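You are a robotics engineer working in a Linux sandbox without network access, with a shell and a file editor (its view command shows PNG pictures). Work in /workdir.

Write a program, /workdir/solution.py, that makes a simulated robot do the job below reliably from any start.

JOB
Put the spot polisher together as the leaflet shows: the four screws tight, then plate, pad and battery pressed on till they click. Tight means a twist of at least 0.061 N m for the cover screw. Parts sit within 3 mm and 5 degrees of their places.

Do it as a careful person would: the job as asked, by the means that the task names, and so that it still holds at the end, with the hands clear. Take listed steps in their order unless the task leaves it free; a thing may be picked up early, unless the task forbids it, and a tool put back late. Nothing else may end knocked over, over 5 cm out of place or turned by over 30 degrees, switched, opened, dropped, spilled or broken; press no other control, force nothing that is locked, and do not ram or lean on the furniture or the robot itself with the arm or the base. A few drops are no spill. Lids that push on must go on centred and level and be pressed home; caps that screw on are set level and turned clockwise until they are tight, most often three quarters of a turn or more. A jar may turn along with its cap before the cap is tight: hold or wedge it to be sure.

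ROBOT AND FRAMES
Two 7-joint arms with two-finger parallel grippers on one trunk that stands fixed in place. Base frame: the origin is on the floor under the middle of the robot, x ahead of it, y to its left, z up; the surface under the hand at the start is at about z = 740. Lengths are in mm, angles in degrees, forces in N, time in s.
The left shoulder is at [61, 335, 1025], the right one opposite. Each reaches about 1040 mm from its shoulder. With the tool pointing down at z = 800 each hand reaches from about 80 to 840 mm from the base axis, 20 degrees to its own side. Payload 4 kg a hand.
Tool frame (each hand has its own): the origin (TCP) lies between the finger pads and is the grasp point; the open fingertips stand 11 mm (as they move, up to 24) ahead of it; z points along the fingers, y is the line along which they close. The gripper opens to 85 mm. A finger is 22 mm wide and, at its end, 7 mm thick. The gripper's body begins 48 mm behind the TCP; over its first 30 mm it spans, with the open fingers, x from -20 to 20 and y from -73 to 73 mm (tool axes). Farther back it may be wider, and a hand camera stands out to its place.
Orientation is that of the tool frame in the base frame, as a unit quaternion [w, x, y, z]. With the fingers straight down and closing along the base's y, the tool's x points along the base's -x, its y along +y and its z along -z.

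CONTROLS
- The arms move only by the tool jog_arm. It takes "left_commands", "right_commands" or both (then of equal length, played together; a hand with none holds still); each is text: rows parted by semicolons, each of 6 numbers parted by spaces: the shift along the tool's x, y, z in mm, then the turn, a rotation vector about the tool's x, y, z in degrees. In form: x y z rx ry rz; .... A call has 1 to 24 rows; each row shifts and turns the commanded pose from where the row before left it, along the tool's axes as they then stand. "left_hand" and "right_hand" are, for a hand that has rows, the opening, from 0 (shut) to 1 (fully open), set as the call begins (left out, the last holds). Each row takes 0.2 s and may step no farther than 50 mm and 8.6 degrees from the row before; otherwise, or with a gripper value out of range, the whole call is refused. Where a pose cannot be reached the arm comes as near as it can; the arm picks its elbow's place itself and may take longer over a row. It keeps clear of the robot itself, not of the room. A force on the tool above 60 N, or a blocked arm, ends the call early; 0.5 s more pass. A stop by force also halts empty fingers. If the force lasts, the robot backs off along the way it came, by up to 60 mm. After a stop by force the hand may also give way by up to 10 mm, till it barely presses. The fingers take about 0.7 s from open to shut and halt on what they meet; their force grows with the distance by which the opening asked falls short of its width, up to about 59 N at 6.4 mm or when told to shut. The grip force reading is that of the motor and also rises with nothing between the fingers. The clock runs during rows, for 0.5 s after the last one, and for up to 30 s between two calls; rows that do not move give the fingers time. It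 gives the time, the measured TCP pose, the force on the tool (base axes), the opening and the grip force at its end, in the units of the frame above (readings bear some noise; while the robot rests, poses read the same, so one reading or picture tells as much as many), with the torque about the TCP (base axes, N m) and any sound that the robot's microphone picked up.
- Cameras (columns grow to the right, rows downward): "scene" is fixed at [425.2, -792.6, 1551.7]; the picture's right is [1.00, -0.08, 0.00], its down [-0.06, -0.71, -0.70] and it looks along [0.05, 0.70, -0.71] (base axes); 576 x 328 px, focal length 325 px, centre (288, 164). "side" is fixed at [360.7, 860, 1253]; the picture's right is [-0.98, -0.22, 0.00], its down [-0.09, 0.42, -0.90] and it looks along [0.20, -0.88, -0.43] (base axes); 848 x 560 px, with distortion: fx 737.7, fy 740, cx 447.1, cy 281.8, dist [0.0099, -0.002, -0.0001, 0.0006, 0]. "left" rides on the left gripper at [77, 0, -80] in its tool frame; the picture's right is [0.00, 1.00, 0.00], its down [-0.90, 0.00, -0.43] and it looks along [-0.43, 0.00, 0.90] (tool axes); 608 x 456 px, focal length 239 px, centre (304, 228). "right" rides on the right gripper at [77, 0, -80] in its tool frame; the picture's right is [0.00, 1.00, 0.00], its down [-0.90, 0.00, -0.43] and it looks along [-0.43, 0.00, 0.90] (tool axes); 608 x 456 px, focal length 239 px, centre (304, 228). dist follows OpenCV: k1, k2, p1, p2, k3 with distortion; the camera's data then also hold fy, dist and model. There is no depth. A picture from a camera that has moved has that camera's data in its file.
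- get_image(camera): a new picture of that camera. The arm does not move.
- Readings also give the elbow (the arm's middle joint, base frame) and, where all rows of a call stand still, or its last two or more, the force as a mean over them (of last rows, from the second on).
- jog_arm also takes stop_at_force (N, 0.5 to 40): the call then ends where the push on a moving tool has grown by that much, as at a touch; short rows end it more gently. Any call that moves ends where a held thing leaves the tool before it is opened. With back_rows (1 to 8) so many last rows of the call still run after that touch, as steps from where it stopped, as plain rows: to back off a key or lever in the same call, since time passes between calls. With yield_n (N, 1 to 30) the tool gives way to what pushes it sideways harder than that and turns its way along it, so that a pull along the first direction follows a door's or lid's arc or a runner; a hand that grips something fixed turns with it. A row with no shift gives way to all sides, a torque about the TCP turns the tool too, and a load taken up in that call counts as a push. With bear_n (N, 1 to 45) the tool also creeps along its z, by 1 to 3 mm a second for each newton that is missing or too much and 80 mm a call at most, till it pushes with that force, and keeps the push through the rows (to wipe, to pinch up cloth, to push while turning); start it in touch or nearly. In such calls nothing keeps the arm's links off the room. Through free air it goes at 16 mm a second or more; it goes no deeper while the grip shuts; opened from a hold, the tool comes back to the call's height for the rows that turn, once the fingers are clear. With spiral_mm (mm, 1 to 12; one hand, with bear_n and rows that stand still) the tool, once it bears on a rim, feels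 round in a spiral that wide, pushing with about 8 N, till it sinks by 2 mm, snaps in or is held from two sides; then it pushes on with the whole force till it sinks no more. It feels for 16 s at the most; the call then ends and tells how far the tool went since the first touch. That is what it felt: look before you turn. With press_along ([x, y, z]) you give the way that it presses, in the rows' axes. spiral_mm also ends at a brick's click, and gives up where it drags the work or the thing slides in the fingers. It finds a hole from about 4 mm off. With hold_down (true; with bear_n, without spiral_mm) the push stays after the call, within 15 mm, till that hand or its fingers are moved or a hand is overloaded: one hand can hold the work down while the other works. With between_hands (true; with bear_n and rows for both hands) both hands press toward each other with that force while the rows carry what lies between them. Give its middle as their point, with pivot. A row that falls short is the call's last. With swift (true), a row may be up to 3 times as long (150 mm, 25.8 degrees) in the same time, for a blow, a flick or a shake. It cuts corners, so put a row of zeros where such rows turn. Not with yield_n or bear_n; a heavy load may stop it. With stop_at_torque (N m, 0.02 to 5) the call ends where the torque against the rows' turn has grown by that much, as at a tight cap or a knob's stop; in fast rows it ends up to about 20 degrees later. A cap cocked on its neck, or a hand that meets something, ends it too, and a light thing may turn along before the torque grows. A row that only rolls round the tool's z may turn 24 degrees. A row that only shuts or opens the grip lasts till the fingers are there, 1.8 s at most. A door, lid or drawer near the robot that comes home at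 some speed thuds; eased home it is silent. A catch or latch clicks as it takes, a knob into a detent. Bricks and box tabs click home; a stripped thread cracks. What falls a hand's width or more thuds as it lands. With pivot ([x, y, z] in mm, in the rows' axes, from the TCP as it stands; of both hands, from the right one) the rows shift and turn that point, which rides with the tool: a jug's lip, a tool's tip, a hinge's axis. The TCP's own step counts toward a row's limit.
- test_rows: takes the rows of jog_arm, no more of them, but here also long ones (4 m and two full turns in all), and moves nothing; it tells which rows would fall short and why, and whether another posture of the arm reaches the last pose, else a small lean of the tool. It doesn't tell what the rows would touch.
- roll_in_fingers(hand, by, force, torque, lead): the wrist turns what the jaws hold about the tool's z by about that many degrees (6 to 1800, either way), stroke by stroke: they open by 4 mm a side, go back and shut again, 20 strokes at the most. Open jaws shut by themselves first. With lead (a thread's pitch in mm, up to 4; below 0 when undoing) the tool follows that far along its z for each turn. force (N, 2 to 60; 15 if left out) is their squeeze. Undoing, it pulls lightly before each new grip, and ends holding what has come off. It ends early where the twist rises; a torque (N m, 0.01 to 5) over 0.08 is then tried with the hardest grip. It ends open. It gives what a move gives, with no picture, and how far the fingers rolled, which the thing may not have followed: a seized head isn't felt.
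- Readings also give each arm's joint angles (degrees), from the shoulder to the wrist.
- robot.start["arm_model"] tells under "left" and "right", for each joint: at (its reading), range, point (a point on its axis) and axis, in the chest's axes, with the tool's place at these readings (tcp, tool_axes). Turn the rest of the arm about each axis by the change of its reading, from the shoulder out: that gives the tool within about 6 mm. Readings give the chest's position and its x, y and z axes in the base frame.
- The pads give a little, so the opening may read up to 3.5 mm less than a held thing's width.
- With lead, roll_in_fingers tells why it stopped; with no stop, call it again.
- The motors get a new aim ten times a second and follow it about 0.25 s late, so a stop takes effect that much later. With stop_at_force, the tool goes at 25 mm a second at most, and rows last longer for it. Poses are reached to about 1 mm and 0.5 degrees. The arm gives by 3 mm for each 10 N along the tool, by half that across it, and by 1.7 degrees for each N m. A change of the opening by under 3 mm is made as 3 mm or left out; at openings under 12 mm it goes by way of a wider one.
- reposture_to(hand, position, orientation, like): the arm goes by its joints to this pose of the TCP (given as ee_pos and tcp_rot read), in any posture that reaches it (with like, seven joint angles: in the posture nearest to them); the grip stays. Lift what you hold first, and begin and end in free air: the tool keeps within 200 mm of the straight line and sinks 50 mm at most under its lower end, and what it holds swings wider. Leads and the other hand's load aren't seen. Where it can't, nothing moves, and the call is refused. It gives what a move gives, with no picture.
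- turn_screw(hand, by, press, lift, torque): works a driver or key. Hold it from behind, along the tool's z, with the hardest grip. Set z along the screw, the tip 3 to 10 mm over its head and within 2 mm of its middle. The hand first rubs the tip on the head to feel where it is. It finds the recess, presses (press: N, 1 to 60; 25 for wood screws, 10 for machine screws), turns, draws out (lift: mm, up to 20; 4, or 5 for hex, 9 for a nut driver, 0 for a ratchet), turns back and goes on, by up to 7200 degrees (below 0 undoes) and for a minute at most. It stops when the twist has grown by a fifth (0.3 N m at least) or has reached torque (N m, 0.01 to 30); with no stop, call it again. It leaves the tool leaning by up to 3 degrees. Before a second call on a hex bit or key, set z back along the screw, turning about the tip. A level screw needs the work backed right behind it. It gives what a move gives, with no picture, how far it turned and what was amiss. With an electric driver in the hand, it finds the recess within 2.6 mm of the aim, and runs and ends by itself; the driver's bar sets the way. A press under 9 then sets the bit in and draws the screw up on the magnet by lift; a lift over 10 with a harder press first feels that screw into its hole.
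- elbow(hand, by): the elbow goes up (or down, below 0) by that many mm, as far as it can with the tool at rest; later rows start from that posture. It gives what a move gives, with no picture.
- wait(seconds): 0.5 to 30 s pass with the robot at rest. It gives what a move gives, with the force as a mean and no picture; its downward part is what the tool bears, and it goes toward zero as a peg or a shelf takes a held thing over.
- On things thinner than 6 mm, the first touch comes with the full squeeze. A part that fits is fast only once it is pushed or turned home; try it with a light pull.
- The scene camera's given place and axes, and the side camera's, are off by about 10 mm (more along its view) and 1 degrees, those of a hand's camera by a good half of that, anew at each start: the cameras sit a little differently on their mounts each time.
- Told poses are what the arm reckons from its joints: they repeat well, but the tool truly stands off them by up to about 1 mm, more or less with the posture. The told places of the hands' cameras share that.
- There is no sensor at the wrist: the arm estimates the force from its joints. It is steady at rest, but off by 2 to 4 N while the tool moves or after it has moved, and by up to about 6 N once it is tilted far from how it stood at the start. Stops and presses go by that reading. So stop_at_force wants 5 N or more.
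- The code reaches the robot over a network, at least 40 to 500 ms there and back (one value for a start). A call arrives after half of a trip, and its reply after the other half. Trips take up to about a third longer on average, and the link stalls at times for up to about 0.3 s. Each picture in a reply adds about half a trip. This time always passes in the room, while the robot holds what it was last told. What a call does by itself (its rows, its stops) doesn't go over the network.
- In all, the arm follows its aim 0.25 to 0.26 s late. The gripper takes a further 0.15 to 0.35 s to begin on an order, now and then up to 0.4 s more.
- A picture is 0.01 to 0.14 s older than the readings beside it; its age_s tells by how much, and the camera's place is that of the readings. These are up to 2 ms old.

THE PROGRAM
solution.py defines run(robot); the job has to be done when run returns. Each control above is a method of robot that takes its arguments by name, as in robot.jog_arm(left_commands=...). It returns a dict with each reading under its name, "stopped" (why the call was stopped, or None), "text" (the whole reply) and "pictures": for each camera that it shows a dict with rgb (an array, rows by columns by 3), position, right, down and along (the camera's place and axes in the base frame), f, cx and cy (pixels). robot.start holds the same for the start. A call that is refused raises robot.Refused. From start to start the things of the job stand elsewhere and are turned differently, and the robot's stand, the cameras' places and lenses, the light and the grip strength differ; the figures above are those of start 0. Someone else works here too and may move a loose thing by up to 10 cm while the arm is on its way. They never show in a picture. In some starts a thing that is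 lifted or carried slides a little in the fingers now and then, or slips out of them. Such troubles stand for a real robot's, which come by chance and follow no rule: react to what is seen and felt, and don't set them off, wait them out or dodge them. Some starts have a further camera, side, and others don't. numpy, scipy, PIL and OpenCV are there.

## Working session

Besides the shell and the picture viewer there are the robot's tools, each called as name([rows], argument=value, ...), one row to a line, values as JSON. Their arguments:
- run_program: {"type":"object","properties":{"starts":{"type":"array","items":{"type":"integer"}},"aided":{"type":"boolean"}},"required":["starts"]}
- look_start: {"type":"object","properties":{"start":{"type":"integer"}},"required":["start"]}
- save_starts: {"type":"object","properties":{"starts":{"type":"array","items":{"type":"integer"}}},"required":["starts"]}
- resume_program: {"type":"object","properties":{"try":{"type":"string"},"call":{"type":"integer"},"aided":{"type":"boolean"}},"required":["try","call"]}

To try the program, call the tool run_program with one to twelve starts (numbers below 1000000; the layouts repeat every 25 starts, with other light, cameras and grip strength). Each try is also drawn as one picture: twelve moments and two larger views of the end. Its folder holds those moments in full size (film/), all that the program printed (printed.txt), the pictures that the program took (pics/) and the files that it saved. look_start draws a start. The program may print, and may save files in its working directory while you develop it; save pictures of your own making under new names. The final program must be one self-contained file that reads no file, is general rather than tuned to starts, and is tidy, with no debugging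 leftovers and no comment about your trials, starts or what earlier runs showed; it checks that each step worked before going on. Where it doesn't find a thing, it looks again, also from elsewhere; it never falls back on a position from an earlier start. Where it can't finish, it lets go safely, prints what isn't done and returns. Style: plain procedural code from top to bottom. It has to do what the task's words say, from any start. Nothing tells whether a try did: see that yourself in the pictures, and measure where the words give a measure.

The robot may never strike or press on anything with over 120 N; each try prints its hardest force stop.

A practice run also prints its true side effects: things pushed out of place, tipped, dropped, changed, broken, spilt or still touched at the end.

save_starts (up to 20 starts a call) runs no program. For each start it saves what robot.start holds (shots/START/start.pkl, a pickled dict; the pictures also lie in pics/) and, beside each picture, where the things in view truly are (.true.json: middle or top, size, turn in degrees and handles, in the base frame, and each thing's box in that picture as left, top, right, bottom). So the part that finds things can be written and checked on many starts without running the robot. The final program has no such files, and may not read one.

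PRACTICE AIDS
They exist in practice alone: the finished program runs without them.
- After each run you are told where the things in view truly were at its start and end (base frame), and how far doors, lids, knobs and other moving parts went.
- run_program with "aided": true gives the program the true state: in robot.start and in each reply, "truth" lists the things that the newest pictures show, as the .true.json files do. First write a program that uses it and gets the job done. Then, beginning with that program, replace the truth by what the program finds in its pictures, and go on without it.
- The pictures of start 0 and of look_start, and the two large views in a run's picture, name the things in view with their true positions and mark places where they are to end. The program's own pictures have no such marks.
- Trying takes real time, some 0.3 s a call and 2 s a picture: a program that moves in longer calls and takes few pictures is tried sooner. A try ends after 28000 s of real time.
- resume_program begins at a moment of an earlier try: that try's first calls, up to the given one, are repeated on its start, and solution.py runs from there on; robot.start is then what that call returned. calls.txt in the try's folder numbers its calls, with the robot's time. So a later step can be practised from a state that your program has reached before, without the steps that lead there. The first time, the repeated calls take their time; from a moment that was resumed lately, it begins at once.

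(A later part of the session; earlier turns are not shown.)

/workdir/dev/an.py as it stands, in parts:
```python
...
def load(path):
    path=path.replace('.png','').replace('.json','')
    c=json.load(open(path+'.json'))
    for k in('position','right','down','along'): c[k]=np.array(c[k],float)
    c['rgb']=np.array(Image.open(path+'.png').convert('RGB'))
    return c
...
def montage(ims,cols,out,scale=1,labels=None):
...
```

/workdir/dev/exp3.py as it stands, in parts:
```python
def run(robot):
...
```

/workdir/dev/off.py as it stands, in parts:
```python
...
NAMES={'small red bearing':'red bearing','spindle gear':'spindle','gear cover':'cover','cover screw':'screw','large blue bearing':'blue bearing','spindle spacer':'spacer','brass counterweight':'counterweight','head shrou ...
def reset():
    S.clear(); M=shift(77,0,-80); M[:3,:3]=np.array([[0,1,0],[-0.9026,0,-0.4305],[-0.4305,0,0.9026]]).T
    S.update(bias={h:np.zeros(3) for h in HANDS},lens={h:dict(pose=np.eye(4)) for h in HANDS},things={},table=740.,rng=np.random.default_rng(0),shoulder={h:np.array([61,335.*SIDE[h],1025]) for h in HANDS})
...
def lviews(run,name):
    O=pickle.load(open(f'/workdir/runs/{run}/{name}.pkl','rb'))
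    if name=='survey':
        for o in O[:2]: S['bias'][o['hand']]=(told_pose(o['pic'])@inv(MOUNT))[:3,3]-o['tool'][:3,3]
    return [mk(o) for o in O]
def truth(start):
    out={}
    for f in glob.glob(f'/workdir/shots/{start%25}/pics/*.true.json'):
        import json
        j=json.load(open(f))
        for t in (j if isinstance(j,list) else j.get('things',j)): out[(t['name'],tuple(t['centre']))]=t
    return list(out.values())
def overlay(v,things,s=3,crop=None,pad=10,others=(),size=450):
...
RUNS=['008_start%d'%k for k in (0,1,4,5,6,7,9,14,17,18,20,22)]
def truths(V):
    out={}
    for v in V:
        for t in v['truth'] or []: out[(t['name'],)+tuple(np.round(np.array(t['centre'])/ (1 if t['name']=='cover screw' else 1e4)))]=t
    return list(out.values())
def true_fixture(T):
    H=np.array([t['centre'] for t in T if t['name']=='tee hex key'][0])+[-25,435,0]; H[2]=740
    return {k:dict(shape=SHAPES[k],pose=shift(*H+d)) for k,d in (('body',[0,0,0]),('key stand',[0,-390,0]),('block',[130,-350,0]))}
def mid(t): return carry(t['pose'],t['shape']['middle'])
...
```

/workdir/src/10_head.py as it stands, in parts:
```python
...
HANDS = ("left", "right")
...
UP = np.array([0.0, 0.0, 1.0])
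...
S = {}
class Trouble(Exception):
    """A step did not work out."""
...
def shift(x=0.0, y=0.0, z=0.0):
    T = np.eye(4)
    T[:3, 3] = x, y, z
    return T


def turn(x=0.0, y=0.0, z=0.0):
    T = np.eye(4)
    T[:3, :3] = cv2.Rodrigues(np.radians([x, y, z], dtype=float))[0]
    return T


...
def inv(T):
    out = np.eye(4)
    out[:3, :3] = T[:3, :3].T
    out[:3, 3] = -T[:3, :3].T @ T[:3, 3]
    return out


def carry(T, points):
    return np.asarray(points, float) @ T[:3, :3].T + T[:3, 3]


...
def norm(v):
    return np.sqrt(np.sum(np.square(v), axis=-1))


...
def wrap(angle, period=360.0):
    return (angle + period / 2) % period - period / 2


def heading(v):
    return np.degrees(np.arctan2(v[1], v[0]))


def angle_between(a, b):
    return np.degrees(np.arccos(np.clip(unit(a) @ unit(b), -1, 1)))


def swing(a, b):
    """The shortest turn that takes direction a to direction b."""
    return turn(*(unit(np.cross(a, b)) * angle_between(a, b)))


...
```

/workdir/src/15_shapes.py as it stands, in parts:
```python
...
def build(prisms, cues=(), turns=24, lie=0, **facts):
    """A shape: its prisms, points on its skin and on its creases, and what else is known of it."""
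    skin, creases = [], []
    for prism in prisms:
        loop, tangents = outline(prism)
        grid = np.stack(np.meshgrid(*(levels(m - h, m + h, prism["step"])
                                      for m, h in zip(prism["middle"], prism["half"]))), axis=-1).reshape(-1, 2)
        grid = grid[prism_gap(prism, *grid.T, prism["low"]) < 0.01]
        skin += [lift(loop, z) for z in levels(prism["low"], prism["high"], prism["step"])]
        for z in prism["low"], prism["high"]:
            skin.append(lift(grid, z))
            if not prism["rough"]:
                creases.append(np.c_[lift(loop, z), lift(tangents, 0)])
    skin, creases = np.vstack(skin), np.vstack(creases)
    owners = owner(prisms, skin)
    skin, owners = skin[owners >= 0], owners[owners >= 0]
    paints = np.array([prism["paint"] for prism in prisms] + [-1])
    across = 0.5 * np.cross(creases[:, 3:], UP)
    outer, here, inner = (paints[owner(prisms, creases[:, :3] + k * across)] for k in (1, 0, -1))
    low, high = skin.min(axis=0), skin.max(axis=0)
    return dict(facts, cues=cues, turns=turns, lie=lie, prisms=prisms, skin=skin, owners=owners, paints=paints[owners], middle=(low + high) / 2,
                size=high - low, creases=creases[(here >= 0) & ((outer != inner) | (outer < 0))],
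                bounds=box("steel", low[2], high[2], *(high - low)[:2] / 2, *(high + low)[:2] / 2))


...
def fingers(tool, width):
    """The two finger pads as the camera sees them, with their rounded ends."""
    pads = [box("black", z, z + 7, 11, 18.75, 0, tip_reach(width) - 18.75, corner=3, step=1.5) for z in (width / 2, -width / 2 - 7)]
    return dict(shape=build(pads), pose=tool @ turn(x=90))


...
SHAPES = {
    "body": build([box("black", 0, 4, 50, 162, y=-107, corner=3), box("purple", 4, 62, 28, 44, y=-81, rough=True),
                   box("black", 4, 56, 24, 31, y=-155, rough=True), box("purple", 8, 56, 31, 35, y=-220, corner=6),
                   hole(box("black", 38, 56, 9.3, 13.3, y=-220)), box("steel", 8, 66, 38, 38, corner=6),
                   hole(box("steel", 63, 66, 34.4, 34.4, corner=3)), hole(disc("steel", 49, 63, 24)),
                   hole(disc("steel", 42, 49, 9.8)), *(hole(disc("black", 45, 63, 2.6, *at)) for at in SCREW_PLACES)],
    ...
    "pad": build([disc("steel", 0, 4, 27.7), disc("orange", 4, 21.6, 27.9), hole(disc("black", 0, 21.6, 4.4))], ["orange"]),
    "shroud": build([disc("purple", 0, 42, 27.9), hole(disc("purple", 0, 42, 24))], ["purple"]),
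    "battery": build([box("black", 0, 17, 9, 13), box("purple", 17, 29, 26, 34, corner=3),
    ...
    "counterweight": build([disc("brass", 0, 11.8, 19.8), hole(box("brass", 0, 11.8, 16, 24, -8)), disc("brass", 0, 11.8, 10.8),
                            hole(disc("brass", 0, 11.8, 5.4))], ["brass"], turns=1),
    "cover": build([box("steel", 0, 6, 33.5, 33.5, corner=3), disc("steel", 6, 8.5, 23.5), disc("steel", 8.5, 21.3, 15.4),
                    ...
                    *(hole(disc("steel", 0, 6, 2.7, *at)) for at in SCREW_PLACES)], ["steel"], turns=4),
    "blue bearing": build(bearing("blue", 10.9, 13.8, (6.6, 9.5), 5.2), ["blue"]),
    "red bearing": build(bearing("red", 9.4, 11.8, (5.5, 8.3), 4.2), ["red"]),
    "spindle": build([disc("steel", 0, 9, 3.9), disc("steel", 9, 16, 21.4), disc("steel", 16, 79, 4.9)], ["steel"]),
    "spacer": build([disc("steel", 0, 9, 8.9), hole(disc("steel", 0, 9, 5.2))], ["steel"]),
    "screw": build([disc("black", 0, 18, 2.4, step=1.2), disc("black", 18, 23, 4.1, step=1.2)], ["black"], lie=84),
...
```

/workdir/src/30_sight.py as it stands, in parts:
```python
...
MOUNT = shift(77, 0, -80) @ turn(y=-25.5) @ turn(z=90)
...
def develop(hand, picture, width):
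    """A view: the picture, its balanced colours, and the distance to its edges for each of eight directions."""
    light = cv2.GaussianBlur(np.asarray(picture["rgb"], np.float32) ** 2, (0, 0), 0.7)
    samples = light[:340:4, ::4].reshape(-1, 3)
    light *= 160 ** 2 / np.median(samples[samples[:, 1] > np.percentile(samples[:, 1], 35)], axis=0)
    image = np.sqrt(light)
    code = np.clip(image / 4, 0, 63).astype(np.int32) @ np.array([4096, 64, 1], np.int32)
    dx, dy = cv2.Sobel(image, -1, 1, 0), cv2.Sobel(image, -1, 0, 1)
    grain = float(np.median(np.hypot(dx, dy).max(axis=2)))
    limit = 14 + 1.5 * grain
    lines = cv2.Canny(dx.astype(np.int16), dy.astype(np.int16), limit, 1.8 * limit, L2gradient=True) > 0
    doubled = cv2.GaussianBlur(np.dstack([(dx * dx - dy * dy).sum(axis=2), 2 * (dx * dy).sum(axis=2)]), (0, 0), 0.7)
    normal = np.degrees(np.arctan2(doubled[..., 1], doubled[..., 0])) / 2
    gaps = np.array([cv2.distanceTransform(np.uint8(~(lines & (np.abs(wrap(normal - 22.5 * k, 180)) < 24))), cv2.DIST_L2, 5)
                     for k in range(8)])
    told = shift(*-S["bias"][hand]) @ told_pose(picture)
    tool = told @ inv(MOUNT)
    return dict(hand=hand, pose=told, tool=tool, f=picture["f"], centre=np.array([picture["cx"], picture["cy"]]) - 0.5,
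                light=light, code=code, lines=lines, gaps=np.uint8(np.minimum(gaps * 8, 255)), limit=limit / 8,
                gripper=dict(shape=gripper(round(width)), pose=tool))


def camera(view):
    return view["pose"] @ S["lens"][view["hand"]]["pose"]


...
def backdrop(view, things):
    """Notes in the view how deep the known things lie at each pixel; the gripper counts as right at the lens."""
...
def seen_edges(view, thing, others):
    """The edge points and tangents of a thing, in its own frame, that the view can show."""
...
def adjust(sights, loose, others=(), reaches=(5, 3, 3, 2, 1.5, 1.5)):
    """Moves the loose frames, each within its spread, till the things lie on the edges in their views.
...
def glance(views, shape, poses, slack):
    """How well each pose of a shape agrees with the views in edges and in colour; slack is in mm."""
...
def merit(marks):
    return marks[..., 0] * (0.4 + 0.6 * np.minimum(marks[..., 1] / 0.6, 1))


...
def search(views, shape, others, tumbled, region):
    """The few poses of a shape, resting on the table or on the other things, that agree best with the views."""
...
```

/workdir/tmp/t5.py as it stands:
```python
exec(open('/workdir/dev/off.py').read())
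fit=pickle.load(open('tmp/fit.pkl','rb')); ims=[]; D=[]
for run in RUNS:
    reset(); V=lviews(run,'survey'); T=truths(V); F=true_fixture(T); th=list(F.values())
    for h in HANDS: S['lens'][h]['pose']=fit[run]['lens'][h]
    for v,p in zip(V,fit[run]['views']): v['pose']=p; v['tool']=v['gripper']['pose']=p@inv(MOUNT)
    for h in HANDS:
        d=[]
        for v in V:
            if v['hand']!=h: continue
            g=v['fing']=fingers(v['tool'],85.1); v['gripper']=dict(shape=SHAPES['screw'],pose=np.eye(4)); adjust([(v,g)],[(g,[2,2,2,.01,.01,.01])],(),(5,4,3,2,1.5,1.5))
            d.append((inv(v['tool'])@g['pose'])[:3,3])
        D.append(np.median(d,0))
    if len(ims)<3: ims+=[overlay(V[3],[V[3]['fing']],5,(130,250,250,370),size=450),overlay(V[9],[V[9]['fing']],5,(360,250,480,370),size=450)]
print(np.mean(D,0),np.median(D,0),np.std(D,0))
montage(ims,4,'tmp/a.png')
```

View /workdir/tmp/a.png

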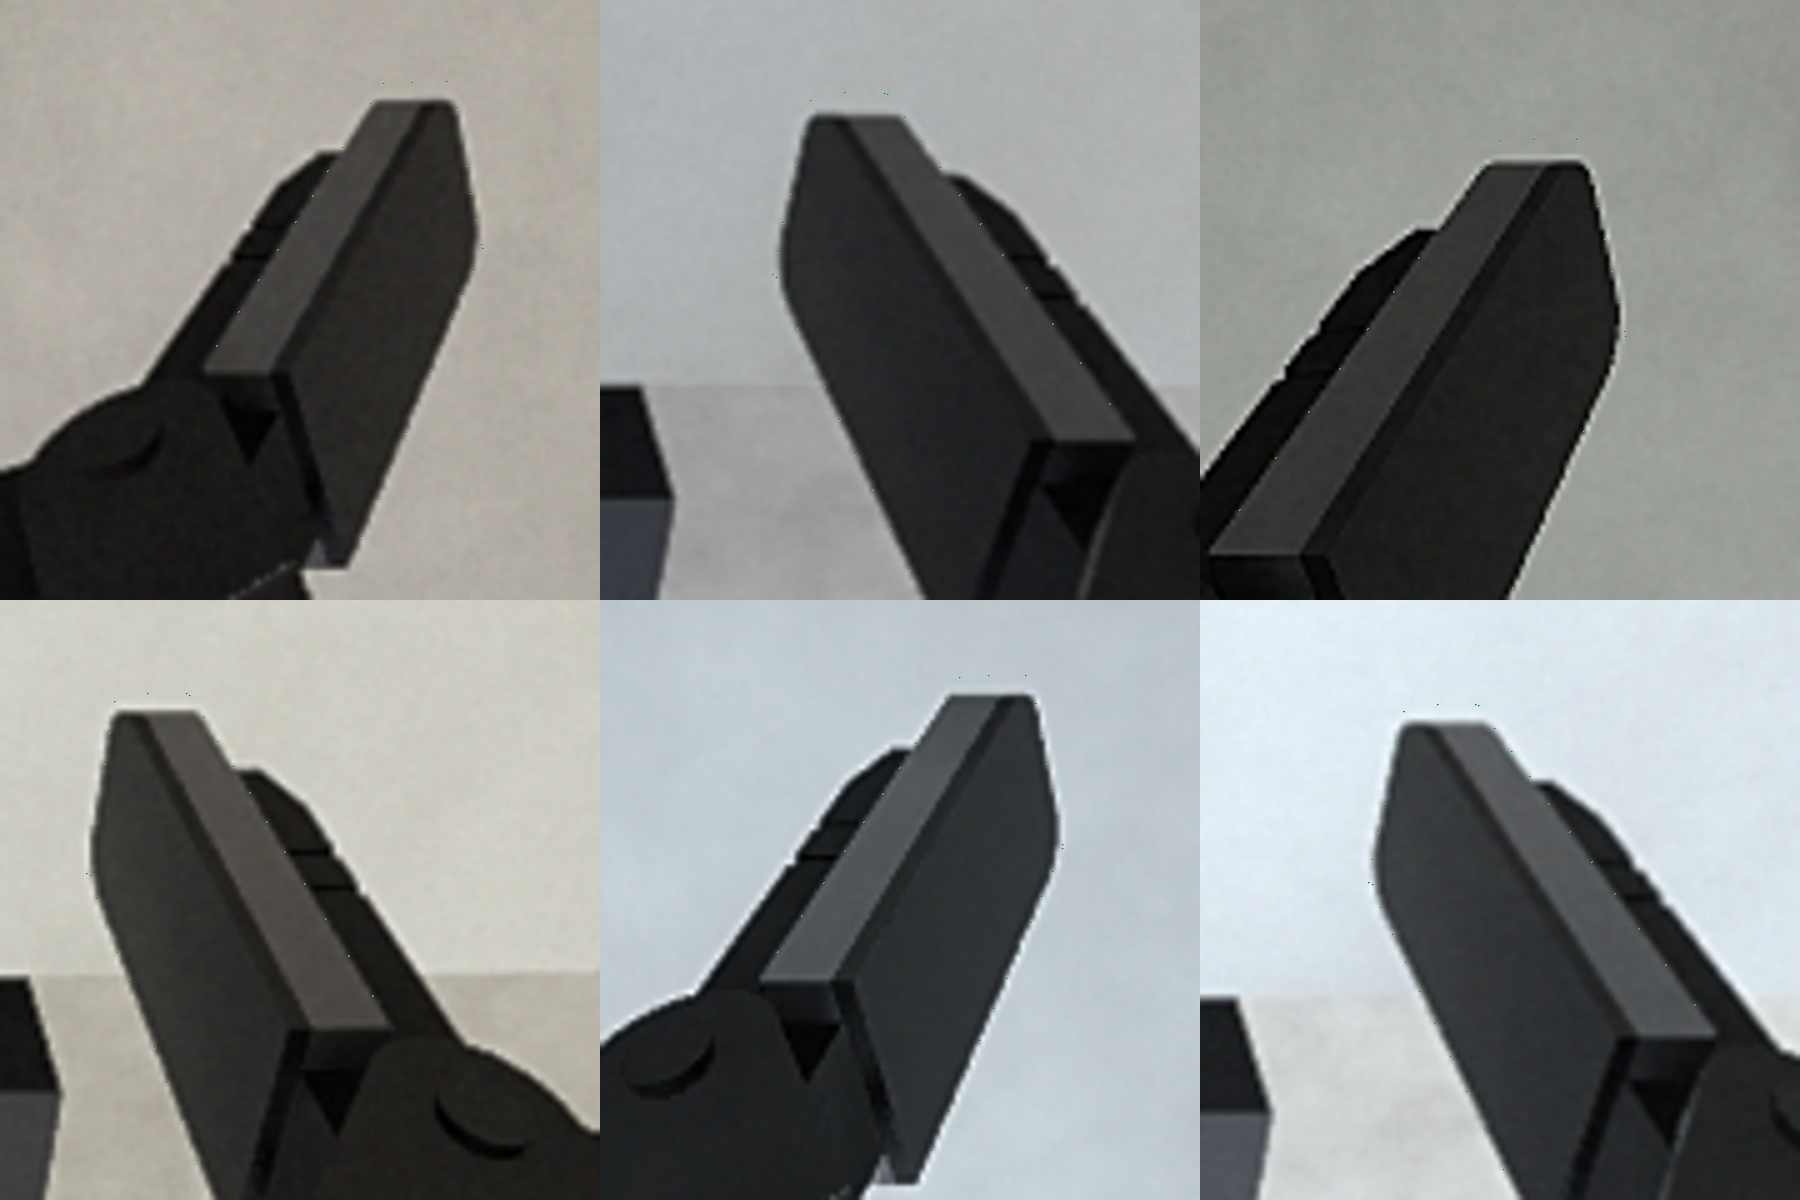

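```bash
cd /workdir && sed -i 's/    skin, creases = \[\], \[\]/    skin, creases = [], [np.zeros((0, 6))]/' src/15_shapes.py && python3 tmp/t5.py && cat > src/40_survey.py <<'E'


# ---------------------------------------------------------------- finding things

TABLE = np.array([660.0, 0.0]), np.array([340.0, 580.0])
FIXTURES = "body", "key stand", "block", "leaflet"
SCREWS = "screw 1", "screw 2", "screw 3", "screw 4"
EASIEST_FIRST = ("pad", "shroud", "battery", "plate", "counterweight", "cover", "blue bearing", "red bearing", "spindle",
                 "spacer", *SCREWS)


def shape_of(name):
    return SHAPES["screw" if name in SCREWS else name]


def middle(thing):
    return carry(thing["pose"], thing["shape"]["middle"])


def tilt(thing):
    return angle_between(thing["pose"][:3, 2], UP)


def all_but(*names):
    return [thing for name, thing in S["things"].items() if name not in names]


def about_middle(thing, T):
    """The thing's pose after a turn T, given in base axes, about its middle."""
    return shift(*middle(thing)) @ T @ shift(*-middle(thing)) @ thing["pose"]


def settle(views, thing, others, spread=2.0):
    """Fits a thing finely. One that stands upright on the table is held to that."""
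    sights = [(view, thing) for view in views]
    adjust(sights, [(thing, spread * np.array([1, 1, 1, 2, 2, 2]))], others, (3, 2, 2, 1.5))
    if thing["shape"].get("reversible") and tilt(thing) > 90:
        thing["pose"] = thing["pose"] @ shift(z=thing["shape"]["size"][2]) @ turn(x=180)
    if tilt(thing) < 4 and thing["pose"][2, 3] < S["table"] + 2.5:
        thing["pose"] = about_middle(thing, swing(thing["pose"][:3, 2], UP))
        thing["pose"][2, 3] = S["table"]
        adjust(sights, [(thing, [1, 1, 0.3, 0, 0, 2])], others, (2, 1.5, 1.5))
    for view in views:
        backdrop(view, others)
    thing["merit"] = merit(glance(views, thing["shape"], thing["pose"][None], 0.6))[0]
    return thing


def find(name, views, region, tumbled):
    """The likeliest place of a thing in a region, as far as the views show; None if nothing looks like it."""
    shape, others = shape_of(name), all_but(name)
    found = [settle(views, dict(shape=shape, pose=pose), others) for pose in search(views, shape, others, tumbled, region)[:3]]
    return max(found, key=lambda thing: thing["merit"], default=None)


def calibrate(views):
    """Finds how the cameras really sit, from the fingers and the polisher's body, and with that the fixed things."""
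    pads = []
    for hand in HANDS:
        own = [view for view in views if view["hand"] == hand]
        ideal = fingers(np.eye(4), own[0]["width"])
        still = [dict(view, pose=MOUNT, gripper=ideal, depth=np.full(view["code"].shape, 1e4)) for view in own]
        best = np.zeros(3)
        for slack in 5, 2.5, 1.2:
            offsets = best + S["rng"].normal(size=(1000, 3)) * slack * (1.3, 1.3, 3)
            poses = np.array([MOUNT @ shift(*-offset) @ inv(MOUNT) @ ideal["pose"] for offset in offsets])
            best = offsets[np.argmax(merit(glance(still, ideal["shape"], poses, slack)))]
        S["lens"][hand]["pose"] = shift(*best)
        pads += [(view, ideal) for view in still]
    lenses = [(S["lens"][hand], [4, 4, 4, 1, 1, 1]) for hand in HANDS]
    adjust(pads, [(lens, [3, 3, 3, 0, 0, 1]) for lens, _ in lenses])
    for name in FIXTURES:
        found = search(views, SHAPES[name], all_but(), False, (TABLE[0], TABLE[1] + 150))
        if not len(found):
            raise Trouble("the %s is not to be seen" % name)
        S["things"][name] = dict(shape=SHAPES[name], pose=found[0])
        if name == "leaflet":
            adjust([(view, S["things"][name]) for view in views], [(S["things"][name], [9, 9, 4, 1, 3, 3])], all_but(), (9, 6, 6, 4, 3, 2))
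        else:
            adjust(pads + [(view, thing) for view in views for thing in all_but()],
                   lenses + [(thing, [5, 5, 5, 0, 0, 3]) for thing in all_but()] + [(view, [0.3] * 3 + [0.03] * 3) for view in views],
                   all_but(), (10, 7, 5, 3, 2, 1.5))
            S["table"] = S["things"]["body"]["pose"][2, 3]


def take_stock(views, names):
    """Finds loose parts anywhere on the table: first lying as they mostly do, then in any attitude."""
    doubtful = {}
    for name in names:
        S["things"].pop(name, None)
    for tumbled in False, True:
        for name in names:
            if name not in S["things"] or S["things"][name]["merit"] < GOOD and tumbled:
                found = [t for t in (find(name, views, TABLE, tumbled), doubtful.get(name)) if t]
                doubtful[name] = max(found, key=lambda thing: thing["merit"], default=None)
                if found and doubtful[name]["merit"] > (FAIR if tumbled else GOOD):
                    S["things"][name] = doubtful[name]


GOOD, FAIR = 0.62, 0.45
E
python3 - <<'E'
s=open('/workdir/src/30_sight.py').read()
s=s.replace('return dict(hand=hand, pose=told,','return dict(hand=hand, width=width, pose=told,')
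open('/workdir/src/30_sight.py','w').write(s)
s=open('/workdir/src/15_shapes.py').read()
s=s.replace('24))], ["purple"]),','24))], ["purple"], reversible=True),').replace('["brass"], turns=1)','["brass"], turns=1, reversible=True)').replace('["blue"])','["blue"], reversible=True)').replace('["red"])','["red"], reversible=True)').replace('5.2))], ["steel"])','5.2))], ["steel"], reversible=True)')
open('/workdir/src/15_shapes.py','w').write(s)
E
cat > dev/tsurvey.py <<'E'
import os; os.environ['OMP_NUM_THREADS']=os.environ['OPENBLAS_NUM_THREADS']='1'
exec(open('/workdir/dev/off.py').read())
cv2.setNumThreads(1)
from multiprocessing import Pool
def one(run):
    reset(); V=lviews(run,'survey'); T=truths(V); F=true_fixture(T); t=time.time(); out=[]
    calibrate(V); t1=time.time()
    lf=[x for x in T if 'leaflet' in x['name']]
    o=run[4:]+' '+' '.join('%s %s %.1f'%(k[:4],(S['things'][k]['pose'][:3,3]-F[k]['pose'][:3,3]).round(1),heading(S['things'][k]['pose'][:3,0])) for k in F)
    if lf: o+=' leaf %s %.0f'%((mid(S['things']['leaflet'])-lf[0]['centre']).round(0),wrap(heading(S['things']['leaflet']['pose'][:3,1])-lf[0]['yaw'],180))
    take_stock(V,EASIEST_FIRST); o+=' t %.0f %.0f\n    '%(t1-t,time.time()-t1)
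    for k in EASIEST_FIRST:
        x=S['things'].get(k)
        if not x: o+=' %s MISSING'%k; continue
        c=min([t for t in T if NAMES.get(t['name'])==k.rstrip(' 1234')],key=lambda t:norm(mid(x)-t['centre']))
        e=norm(mid(x)-c['centre']); de=tilt(x)-c['tilt']
        o+=' %s %.2f'%(k[:3],x['merit'])+(' ERR %s %.0f'%((mid(x)-c['centre']).round(0),de) if e>2.6 or abs(de)>7 else '')
    pickle.dump(dict(lens={h:S['lens'][h]['pose'] for h in HANDS},views=[v['pose'] for v in V],things={k:x['pose'] for k,x in S['things'].items()},table=S['table'],bias=S['bias']),open(f'/workdir/tmp/{run}.pkl','wb'))
    return o
if __name__=='__main__':
    runs=[r if '_' in r else '008_start'+r for r in sys.argv[1:]] or RUNS
    with Pool(2) as p:
        for o in p.imap(one,runs): print(o,flush=True)
E
time python3 dev/tsurvey.py
```

```text
[-0.05 -0.17 -0.62] [-0.14 -0.12 -0.65] [0.89 0.53 0.45]
start0 body [-0.1  0.  -0.5] -0.0 key  [-0.6 -0.2 -0.2] -0.1 bloc [-0.4 -0.1 -0.1] -0.0 leaf [-20.  -1.   2.] 0 t 5 25
     pad 0.88 shr 0.88 bat 0.83 pla 0.81 cou 0.76 cov 0.73 blu 0.73 red 0.61 spi 0.75 spa 0.80 scr 0.68 scr 0.68 scr 0.63 scr 0.63
start1 body [ 0.2 -0.4 -1.1] 0.0 key  [-0.1 -0.7 -1. ] -0.1 bloc [ 0.  -0.7 -1.2] -0.0 leaf [-19.  -1.   3.] -1 t 5 20
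     pad 0.90 shr 0.88 bat 0.79 pla 0.83 cou 0.76 cov 0.80 blu 0.71 red 0.67 spi 0.78 spa 0.86 scr 0.71 scr 0.69 scr 0.67 scr 0.63
start4 body [ 0.7 -1.2 -0.5] -0.1 key  [-0.5 -1.5  0.2] -0.2 bloc [-0.2 -1.8  0.3] -0.2 leaf [-20.  -1.   2.] -0 t 4 22
     pad 0.90 shr 0.85 bat 0.77 pla 0.82 cou 0.70 cov 0.81 blu 0.73 red 0.69 ERR [391. 107.   9.] 63 spi 0.72 spa 0.85 scr 0.72 scr 0.65 scr 0.66 scr 0.66 ERR [-28.  67.   1.] 1
start5 body [ 0.1 -0.4  0. ] 0.1 key  [-0.2 -0.2  0.5] -0.1 bloc [-0.1 -0.1  0.5] 0.0 leaf [-19.  -1.   5.] -1 t 4 26
     pad 0.90 shr 0.88 bat 0.66 ERR [-0. -0.  3.] 1 pla 0.85 cou 0.83 cov 0.79 blu 0.74 red 0.62 spi 0.68 spa 0.84 scr 0.66 scr 0.65 scr 0.64 ERR [ 56. 227.  31.] 2 scr 0.67
start6 body [-0.6 -0.6 -0.9] -0.3 key  [-2.2 -0.7 -0.9] -0.2 bloc [-2.1 -0.8 -0.6] -0.2 leaf [-24.  -2.   2.] 0 t 4 21
     pad 0.88 shr 0.84 bat 0.74 pla 0.82 cou 0.84 cov 0.78 blu 0.75 red 0.69 ERR [ 428. -219.    8.] 57 spi 0.76 ERR [-2. -1. -1.] 0 spa 0.83 scr 0.69 scr 0.65 scr 0.65 scr 0.71 ERR [-3. -1. -0.] 4
start7 body [-0.2 -0.5 -0.7] -0.0 key  [-0.9 -0.6 -0.4] -0.1 bloc [-0.8 -0.8 -0.7] 0.0 leaf [-20.  -1.   1.] 0 t 4 26
     pad 0.87 shr 0.86 bat 0.78 pla 0.73 cou 0.75 cov 0.78 blu 0.78 red 0.66 ERR [220.  -7. 103.] 62 spi 0.66 spa 0.85 scr 0.62 scr 0.58 scr 0.67 ERR [-19.  84.   2.] 10 scr 0.58 ERR [-18.  71.   0.] 1
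start9 body [ 1.  -0.4 -0.7] 0.0 key  [ 0.6 -0.8 -0.5] 0.0 bloc [ 1.  -0.9 -0.4] -0.1 leaf [-20.  -2.   5.] -0 t 4 23
     pad 0.88 shr 0.85 bat 0.67 ERR [ 3. -1.  1.] -5 pla 0.71 cou 0.73 cov 0.77 blu 0.72 red 0.67 ERR [ 227. -244.   30.] 57 spi 0.79 spa 0.64 ERR [103.  87.  41.] 5 scr 0.66 scr 0.68 scr 0.58 scr 0.61
start14 body [ 1.   0.  -1.2] -0.0 key  [ 0.2 -0.2 -1. ] -0.2 bloc [ 0.2 -0.3 -0.5] -0.2 leaf [-19.  -4.   1.] 0 t 4 26
     pad 0.89 shr 0.85 bat 0.64 pla 0.79 cou 0.76 cov 0.80 blu 0.71 red 0.62 spi 0.76 spa 0.80 scr 0.58 ERR [234.  10. 135.] 21 scr 0.57 ERR [ 1.  0. -1.] 9 scr 0.58 ERR [-40. 252.   7.] -22 scr 0.58
start17 body [ 0.1  0.1 -1.1] -0.0 key  [-0.   0.  -1.4] -0.0 bloc [ 0.2 -0.  -1.6] 0.0 leaf [-6.  2. -9.] 1 t 4 19
     pad 0.86 shr 0.86 bat 0.83 pla 0.80 cou 0.77 cov 0.79 blu 0.72 red 0.63 spi 0.72 spa 0.85 scr 0.70 scr 0.69 scr 0.66 scr 0.63
start18 body [ 0.9 -0.3 -1.3] 0.2 key  [ 1.9 -0.9 -1.3] 0.1 bloc [ 2.2 -0.5 -1.2] 0.1 leaf [-21.   3.   3.] 0 t 4 23
     pad 0.86 ERR [ 3. -0. -1.] 0 shr 0.88 bat 0.78 ERR [ 2. -1. -3.] -2 pla 0.79 cou 0.74 cov 0.73 blu 0.67 red 0.65 spi 0.78 spa 0.84 scr 0.64 ERR [ 3. -0. -1.] -0 scr 0.67 scr 0.62 ERR [ 3. -0. -1.] 1 scr 0.63 ERR [ 2. -1. -0.] 14
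start20 body [ 0.5 -0.2 -1.2] -0.0 key  [-0.3 -0.2 -1. ] -0.3 bloc [-0.2 -0.5 -1. ] -0.1 leaf [-15.  -1.  -2.] -1 t 4 18
     pad 0.86 shr 0.82 bat 0.80 pla 0.78 cou 0.74 cov 0.75 blu 0.67 red 0.67 spi 0.82 spa 0.81 scr 0.68 scr 0.68 scr 0.67 scr 0.65
start22 body [ 0.8 -0.4 -0.5] -0.0 key  [ 0.3 -1.  -0.1] -0.2 bloc [ 0.6 -1.1  0.1] -0.1 leaf [-19.   1.   3.] -0 t 4 23
     pad 0.89 shr 0.87 bat 0.79 pla 0.80 cou 0.70 cov 0.78 blu 0.69 red 0.65 spi 0.78 spa 0.83 scr 0.64 scr 0.64 scr 0.68 scr 0.61
real	3m0.663s
user	5m23.042s
sys	0m6.275s
```

```bash
cd /workdir && cat >> dev/off.py <<'E'
def restore(run):
    reset(); V=lviews(run,'survey'); d=pickle.load(open(f'/workdir/tmp/{run}.pkl','rb'))
    for h in HANDS: S['lens'][h]['pose']=d['lens'][h]
    for v,p in zip(V,d['views']): v['pose']=p
    S['table']=d['table']; S['things']={k:dict(shape=shape_of(k),pose=p) for k,p in d['things'].items()}
    return V
def best_views(V,x,n=2):
    sc=[len(seen_edges(v,x,[t for t in S['things'].values() if t is not x]))/norm(camera(v)[:3,3]-mid(x))**2 for v in V]
    return [V[i] for i in np.argsort(sc)[::-1][:n]]
E
cat > tmp/t6.py <<'E'
exec(open('/workdir/dev/off.py').read())
ims=[];lab=[]
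for run,ks in ((4,['red bearing','screw 4']),(5,['screw 3']),(6,['red bearing']),(7,['screw 3','screw 4']),(9,['red bearing','spacer']),(14,['screw 1','screw 2','screw 3','screw 4']),(0,['red bearing','screw 4'])):
    V=restore('008_start%d'%run)
    for k in ks:
        x=S['things'][k]
        for v in V: backdrop(v,all_but(k))
        print(run,k,mid(x),glance(V,x['shape'],x['pose'][None],.6)[0])
        for v in best_views(V,x): ims.append(overlay(v,[x],6,pad=14,size=220)); lab.append('%d %s'%(run,k))
montage(ims,8,'tmp/a.png',1,lab)
for r in (7,9,14):
    print(r,[(t['name'][-6:],t['centre']) for t in truth(r) if 'screw' in t['name'] or 'spacer' in t['name']])
E
python3 tmp/t6.py
```

```text
4 red bearing [848.5   19.99 755.48] [0.59 0.61]
4 screw 4 [ 750.47 -282.37  744.08] [0.58 0.47]
5 screw 3 [855.36 -76.63 774.5 ] [0.57 0.51]
6 red bearing [898.01 112.14 753.52] [0.73 0.66]
7 screw 3 [ 749.42 -235.49  745.14] [0.69 0.51]
7 screw 4 [ 749.63 -248.16  743.34] [0.49 0.41]
9 red bearing [890.13 108.81 776.03] [0.63 0.7 ]
9 spacer [631.2  189.12 784.83] [0.63 0.71]
14 screw 1 [ 890.8  -252.32  878.36] [0.47 0.46]
14 screw 2 [ 463.92 -250.88  742.15] [0.71 0.45]
14 screw 3 [616.84  -9.56 750.49] [0.35 0.69]
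14 screw 4 [ 657.75 -261.92  742.28] [0.66 0.51]
0 red bearing [677.67 360.67 745.37] [0.76 0.35]
0 screw 4 [ 669.6  -163.46  742.87] [0.69 0.47]
7 [('spacer', [602.0, 235.0, 744.0]), (' screw', [429.0, 10.0, 743.0]), (' screw', [768.0, -319.0, 743.0]), (' screw', [454.0, -284.0, 743.0]), (' screw', [605.0, -362.0, 743.0])]
9 [('spacer', [528.0, 102.0, 744.0]), (' screw', [605.0, -335.0, 743.0]), (' screw', [809.0, -74.0, 743.0]), (' screw', [777.0, -305.0, 743.0])]
14 [('spacer', [510.0, 186.0, 744.0]), (' screw', [463.0, -251.0, 743.0]), (' screw', [424.0, -425.0, 743.0]), (' screw', [657.0, -262.0, 743.0]), (' screw', [427.0, -268.0, 743.0])]
```

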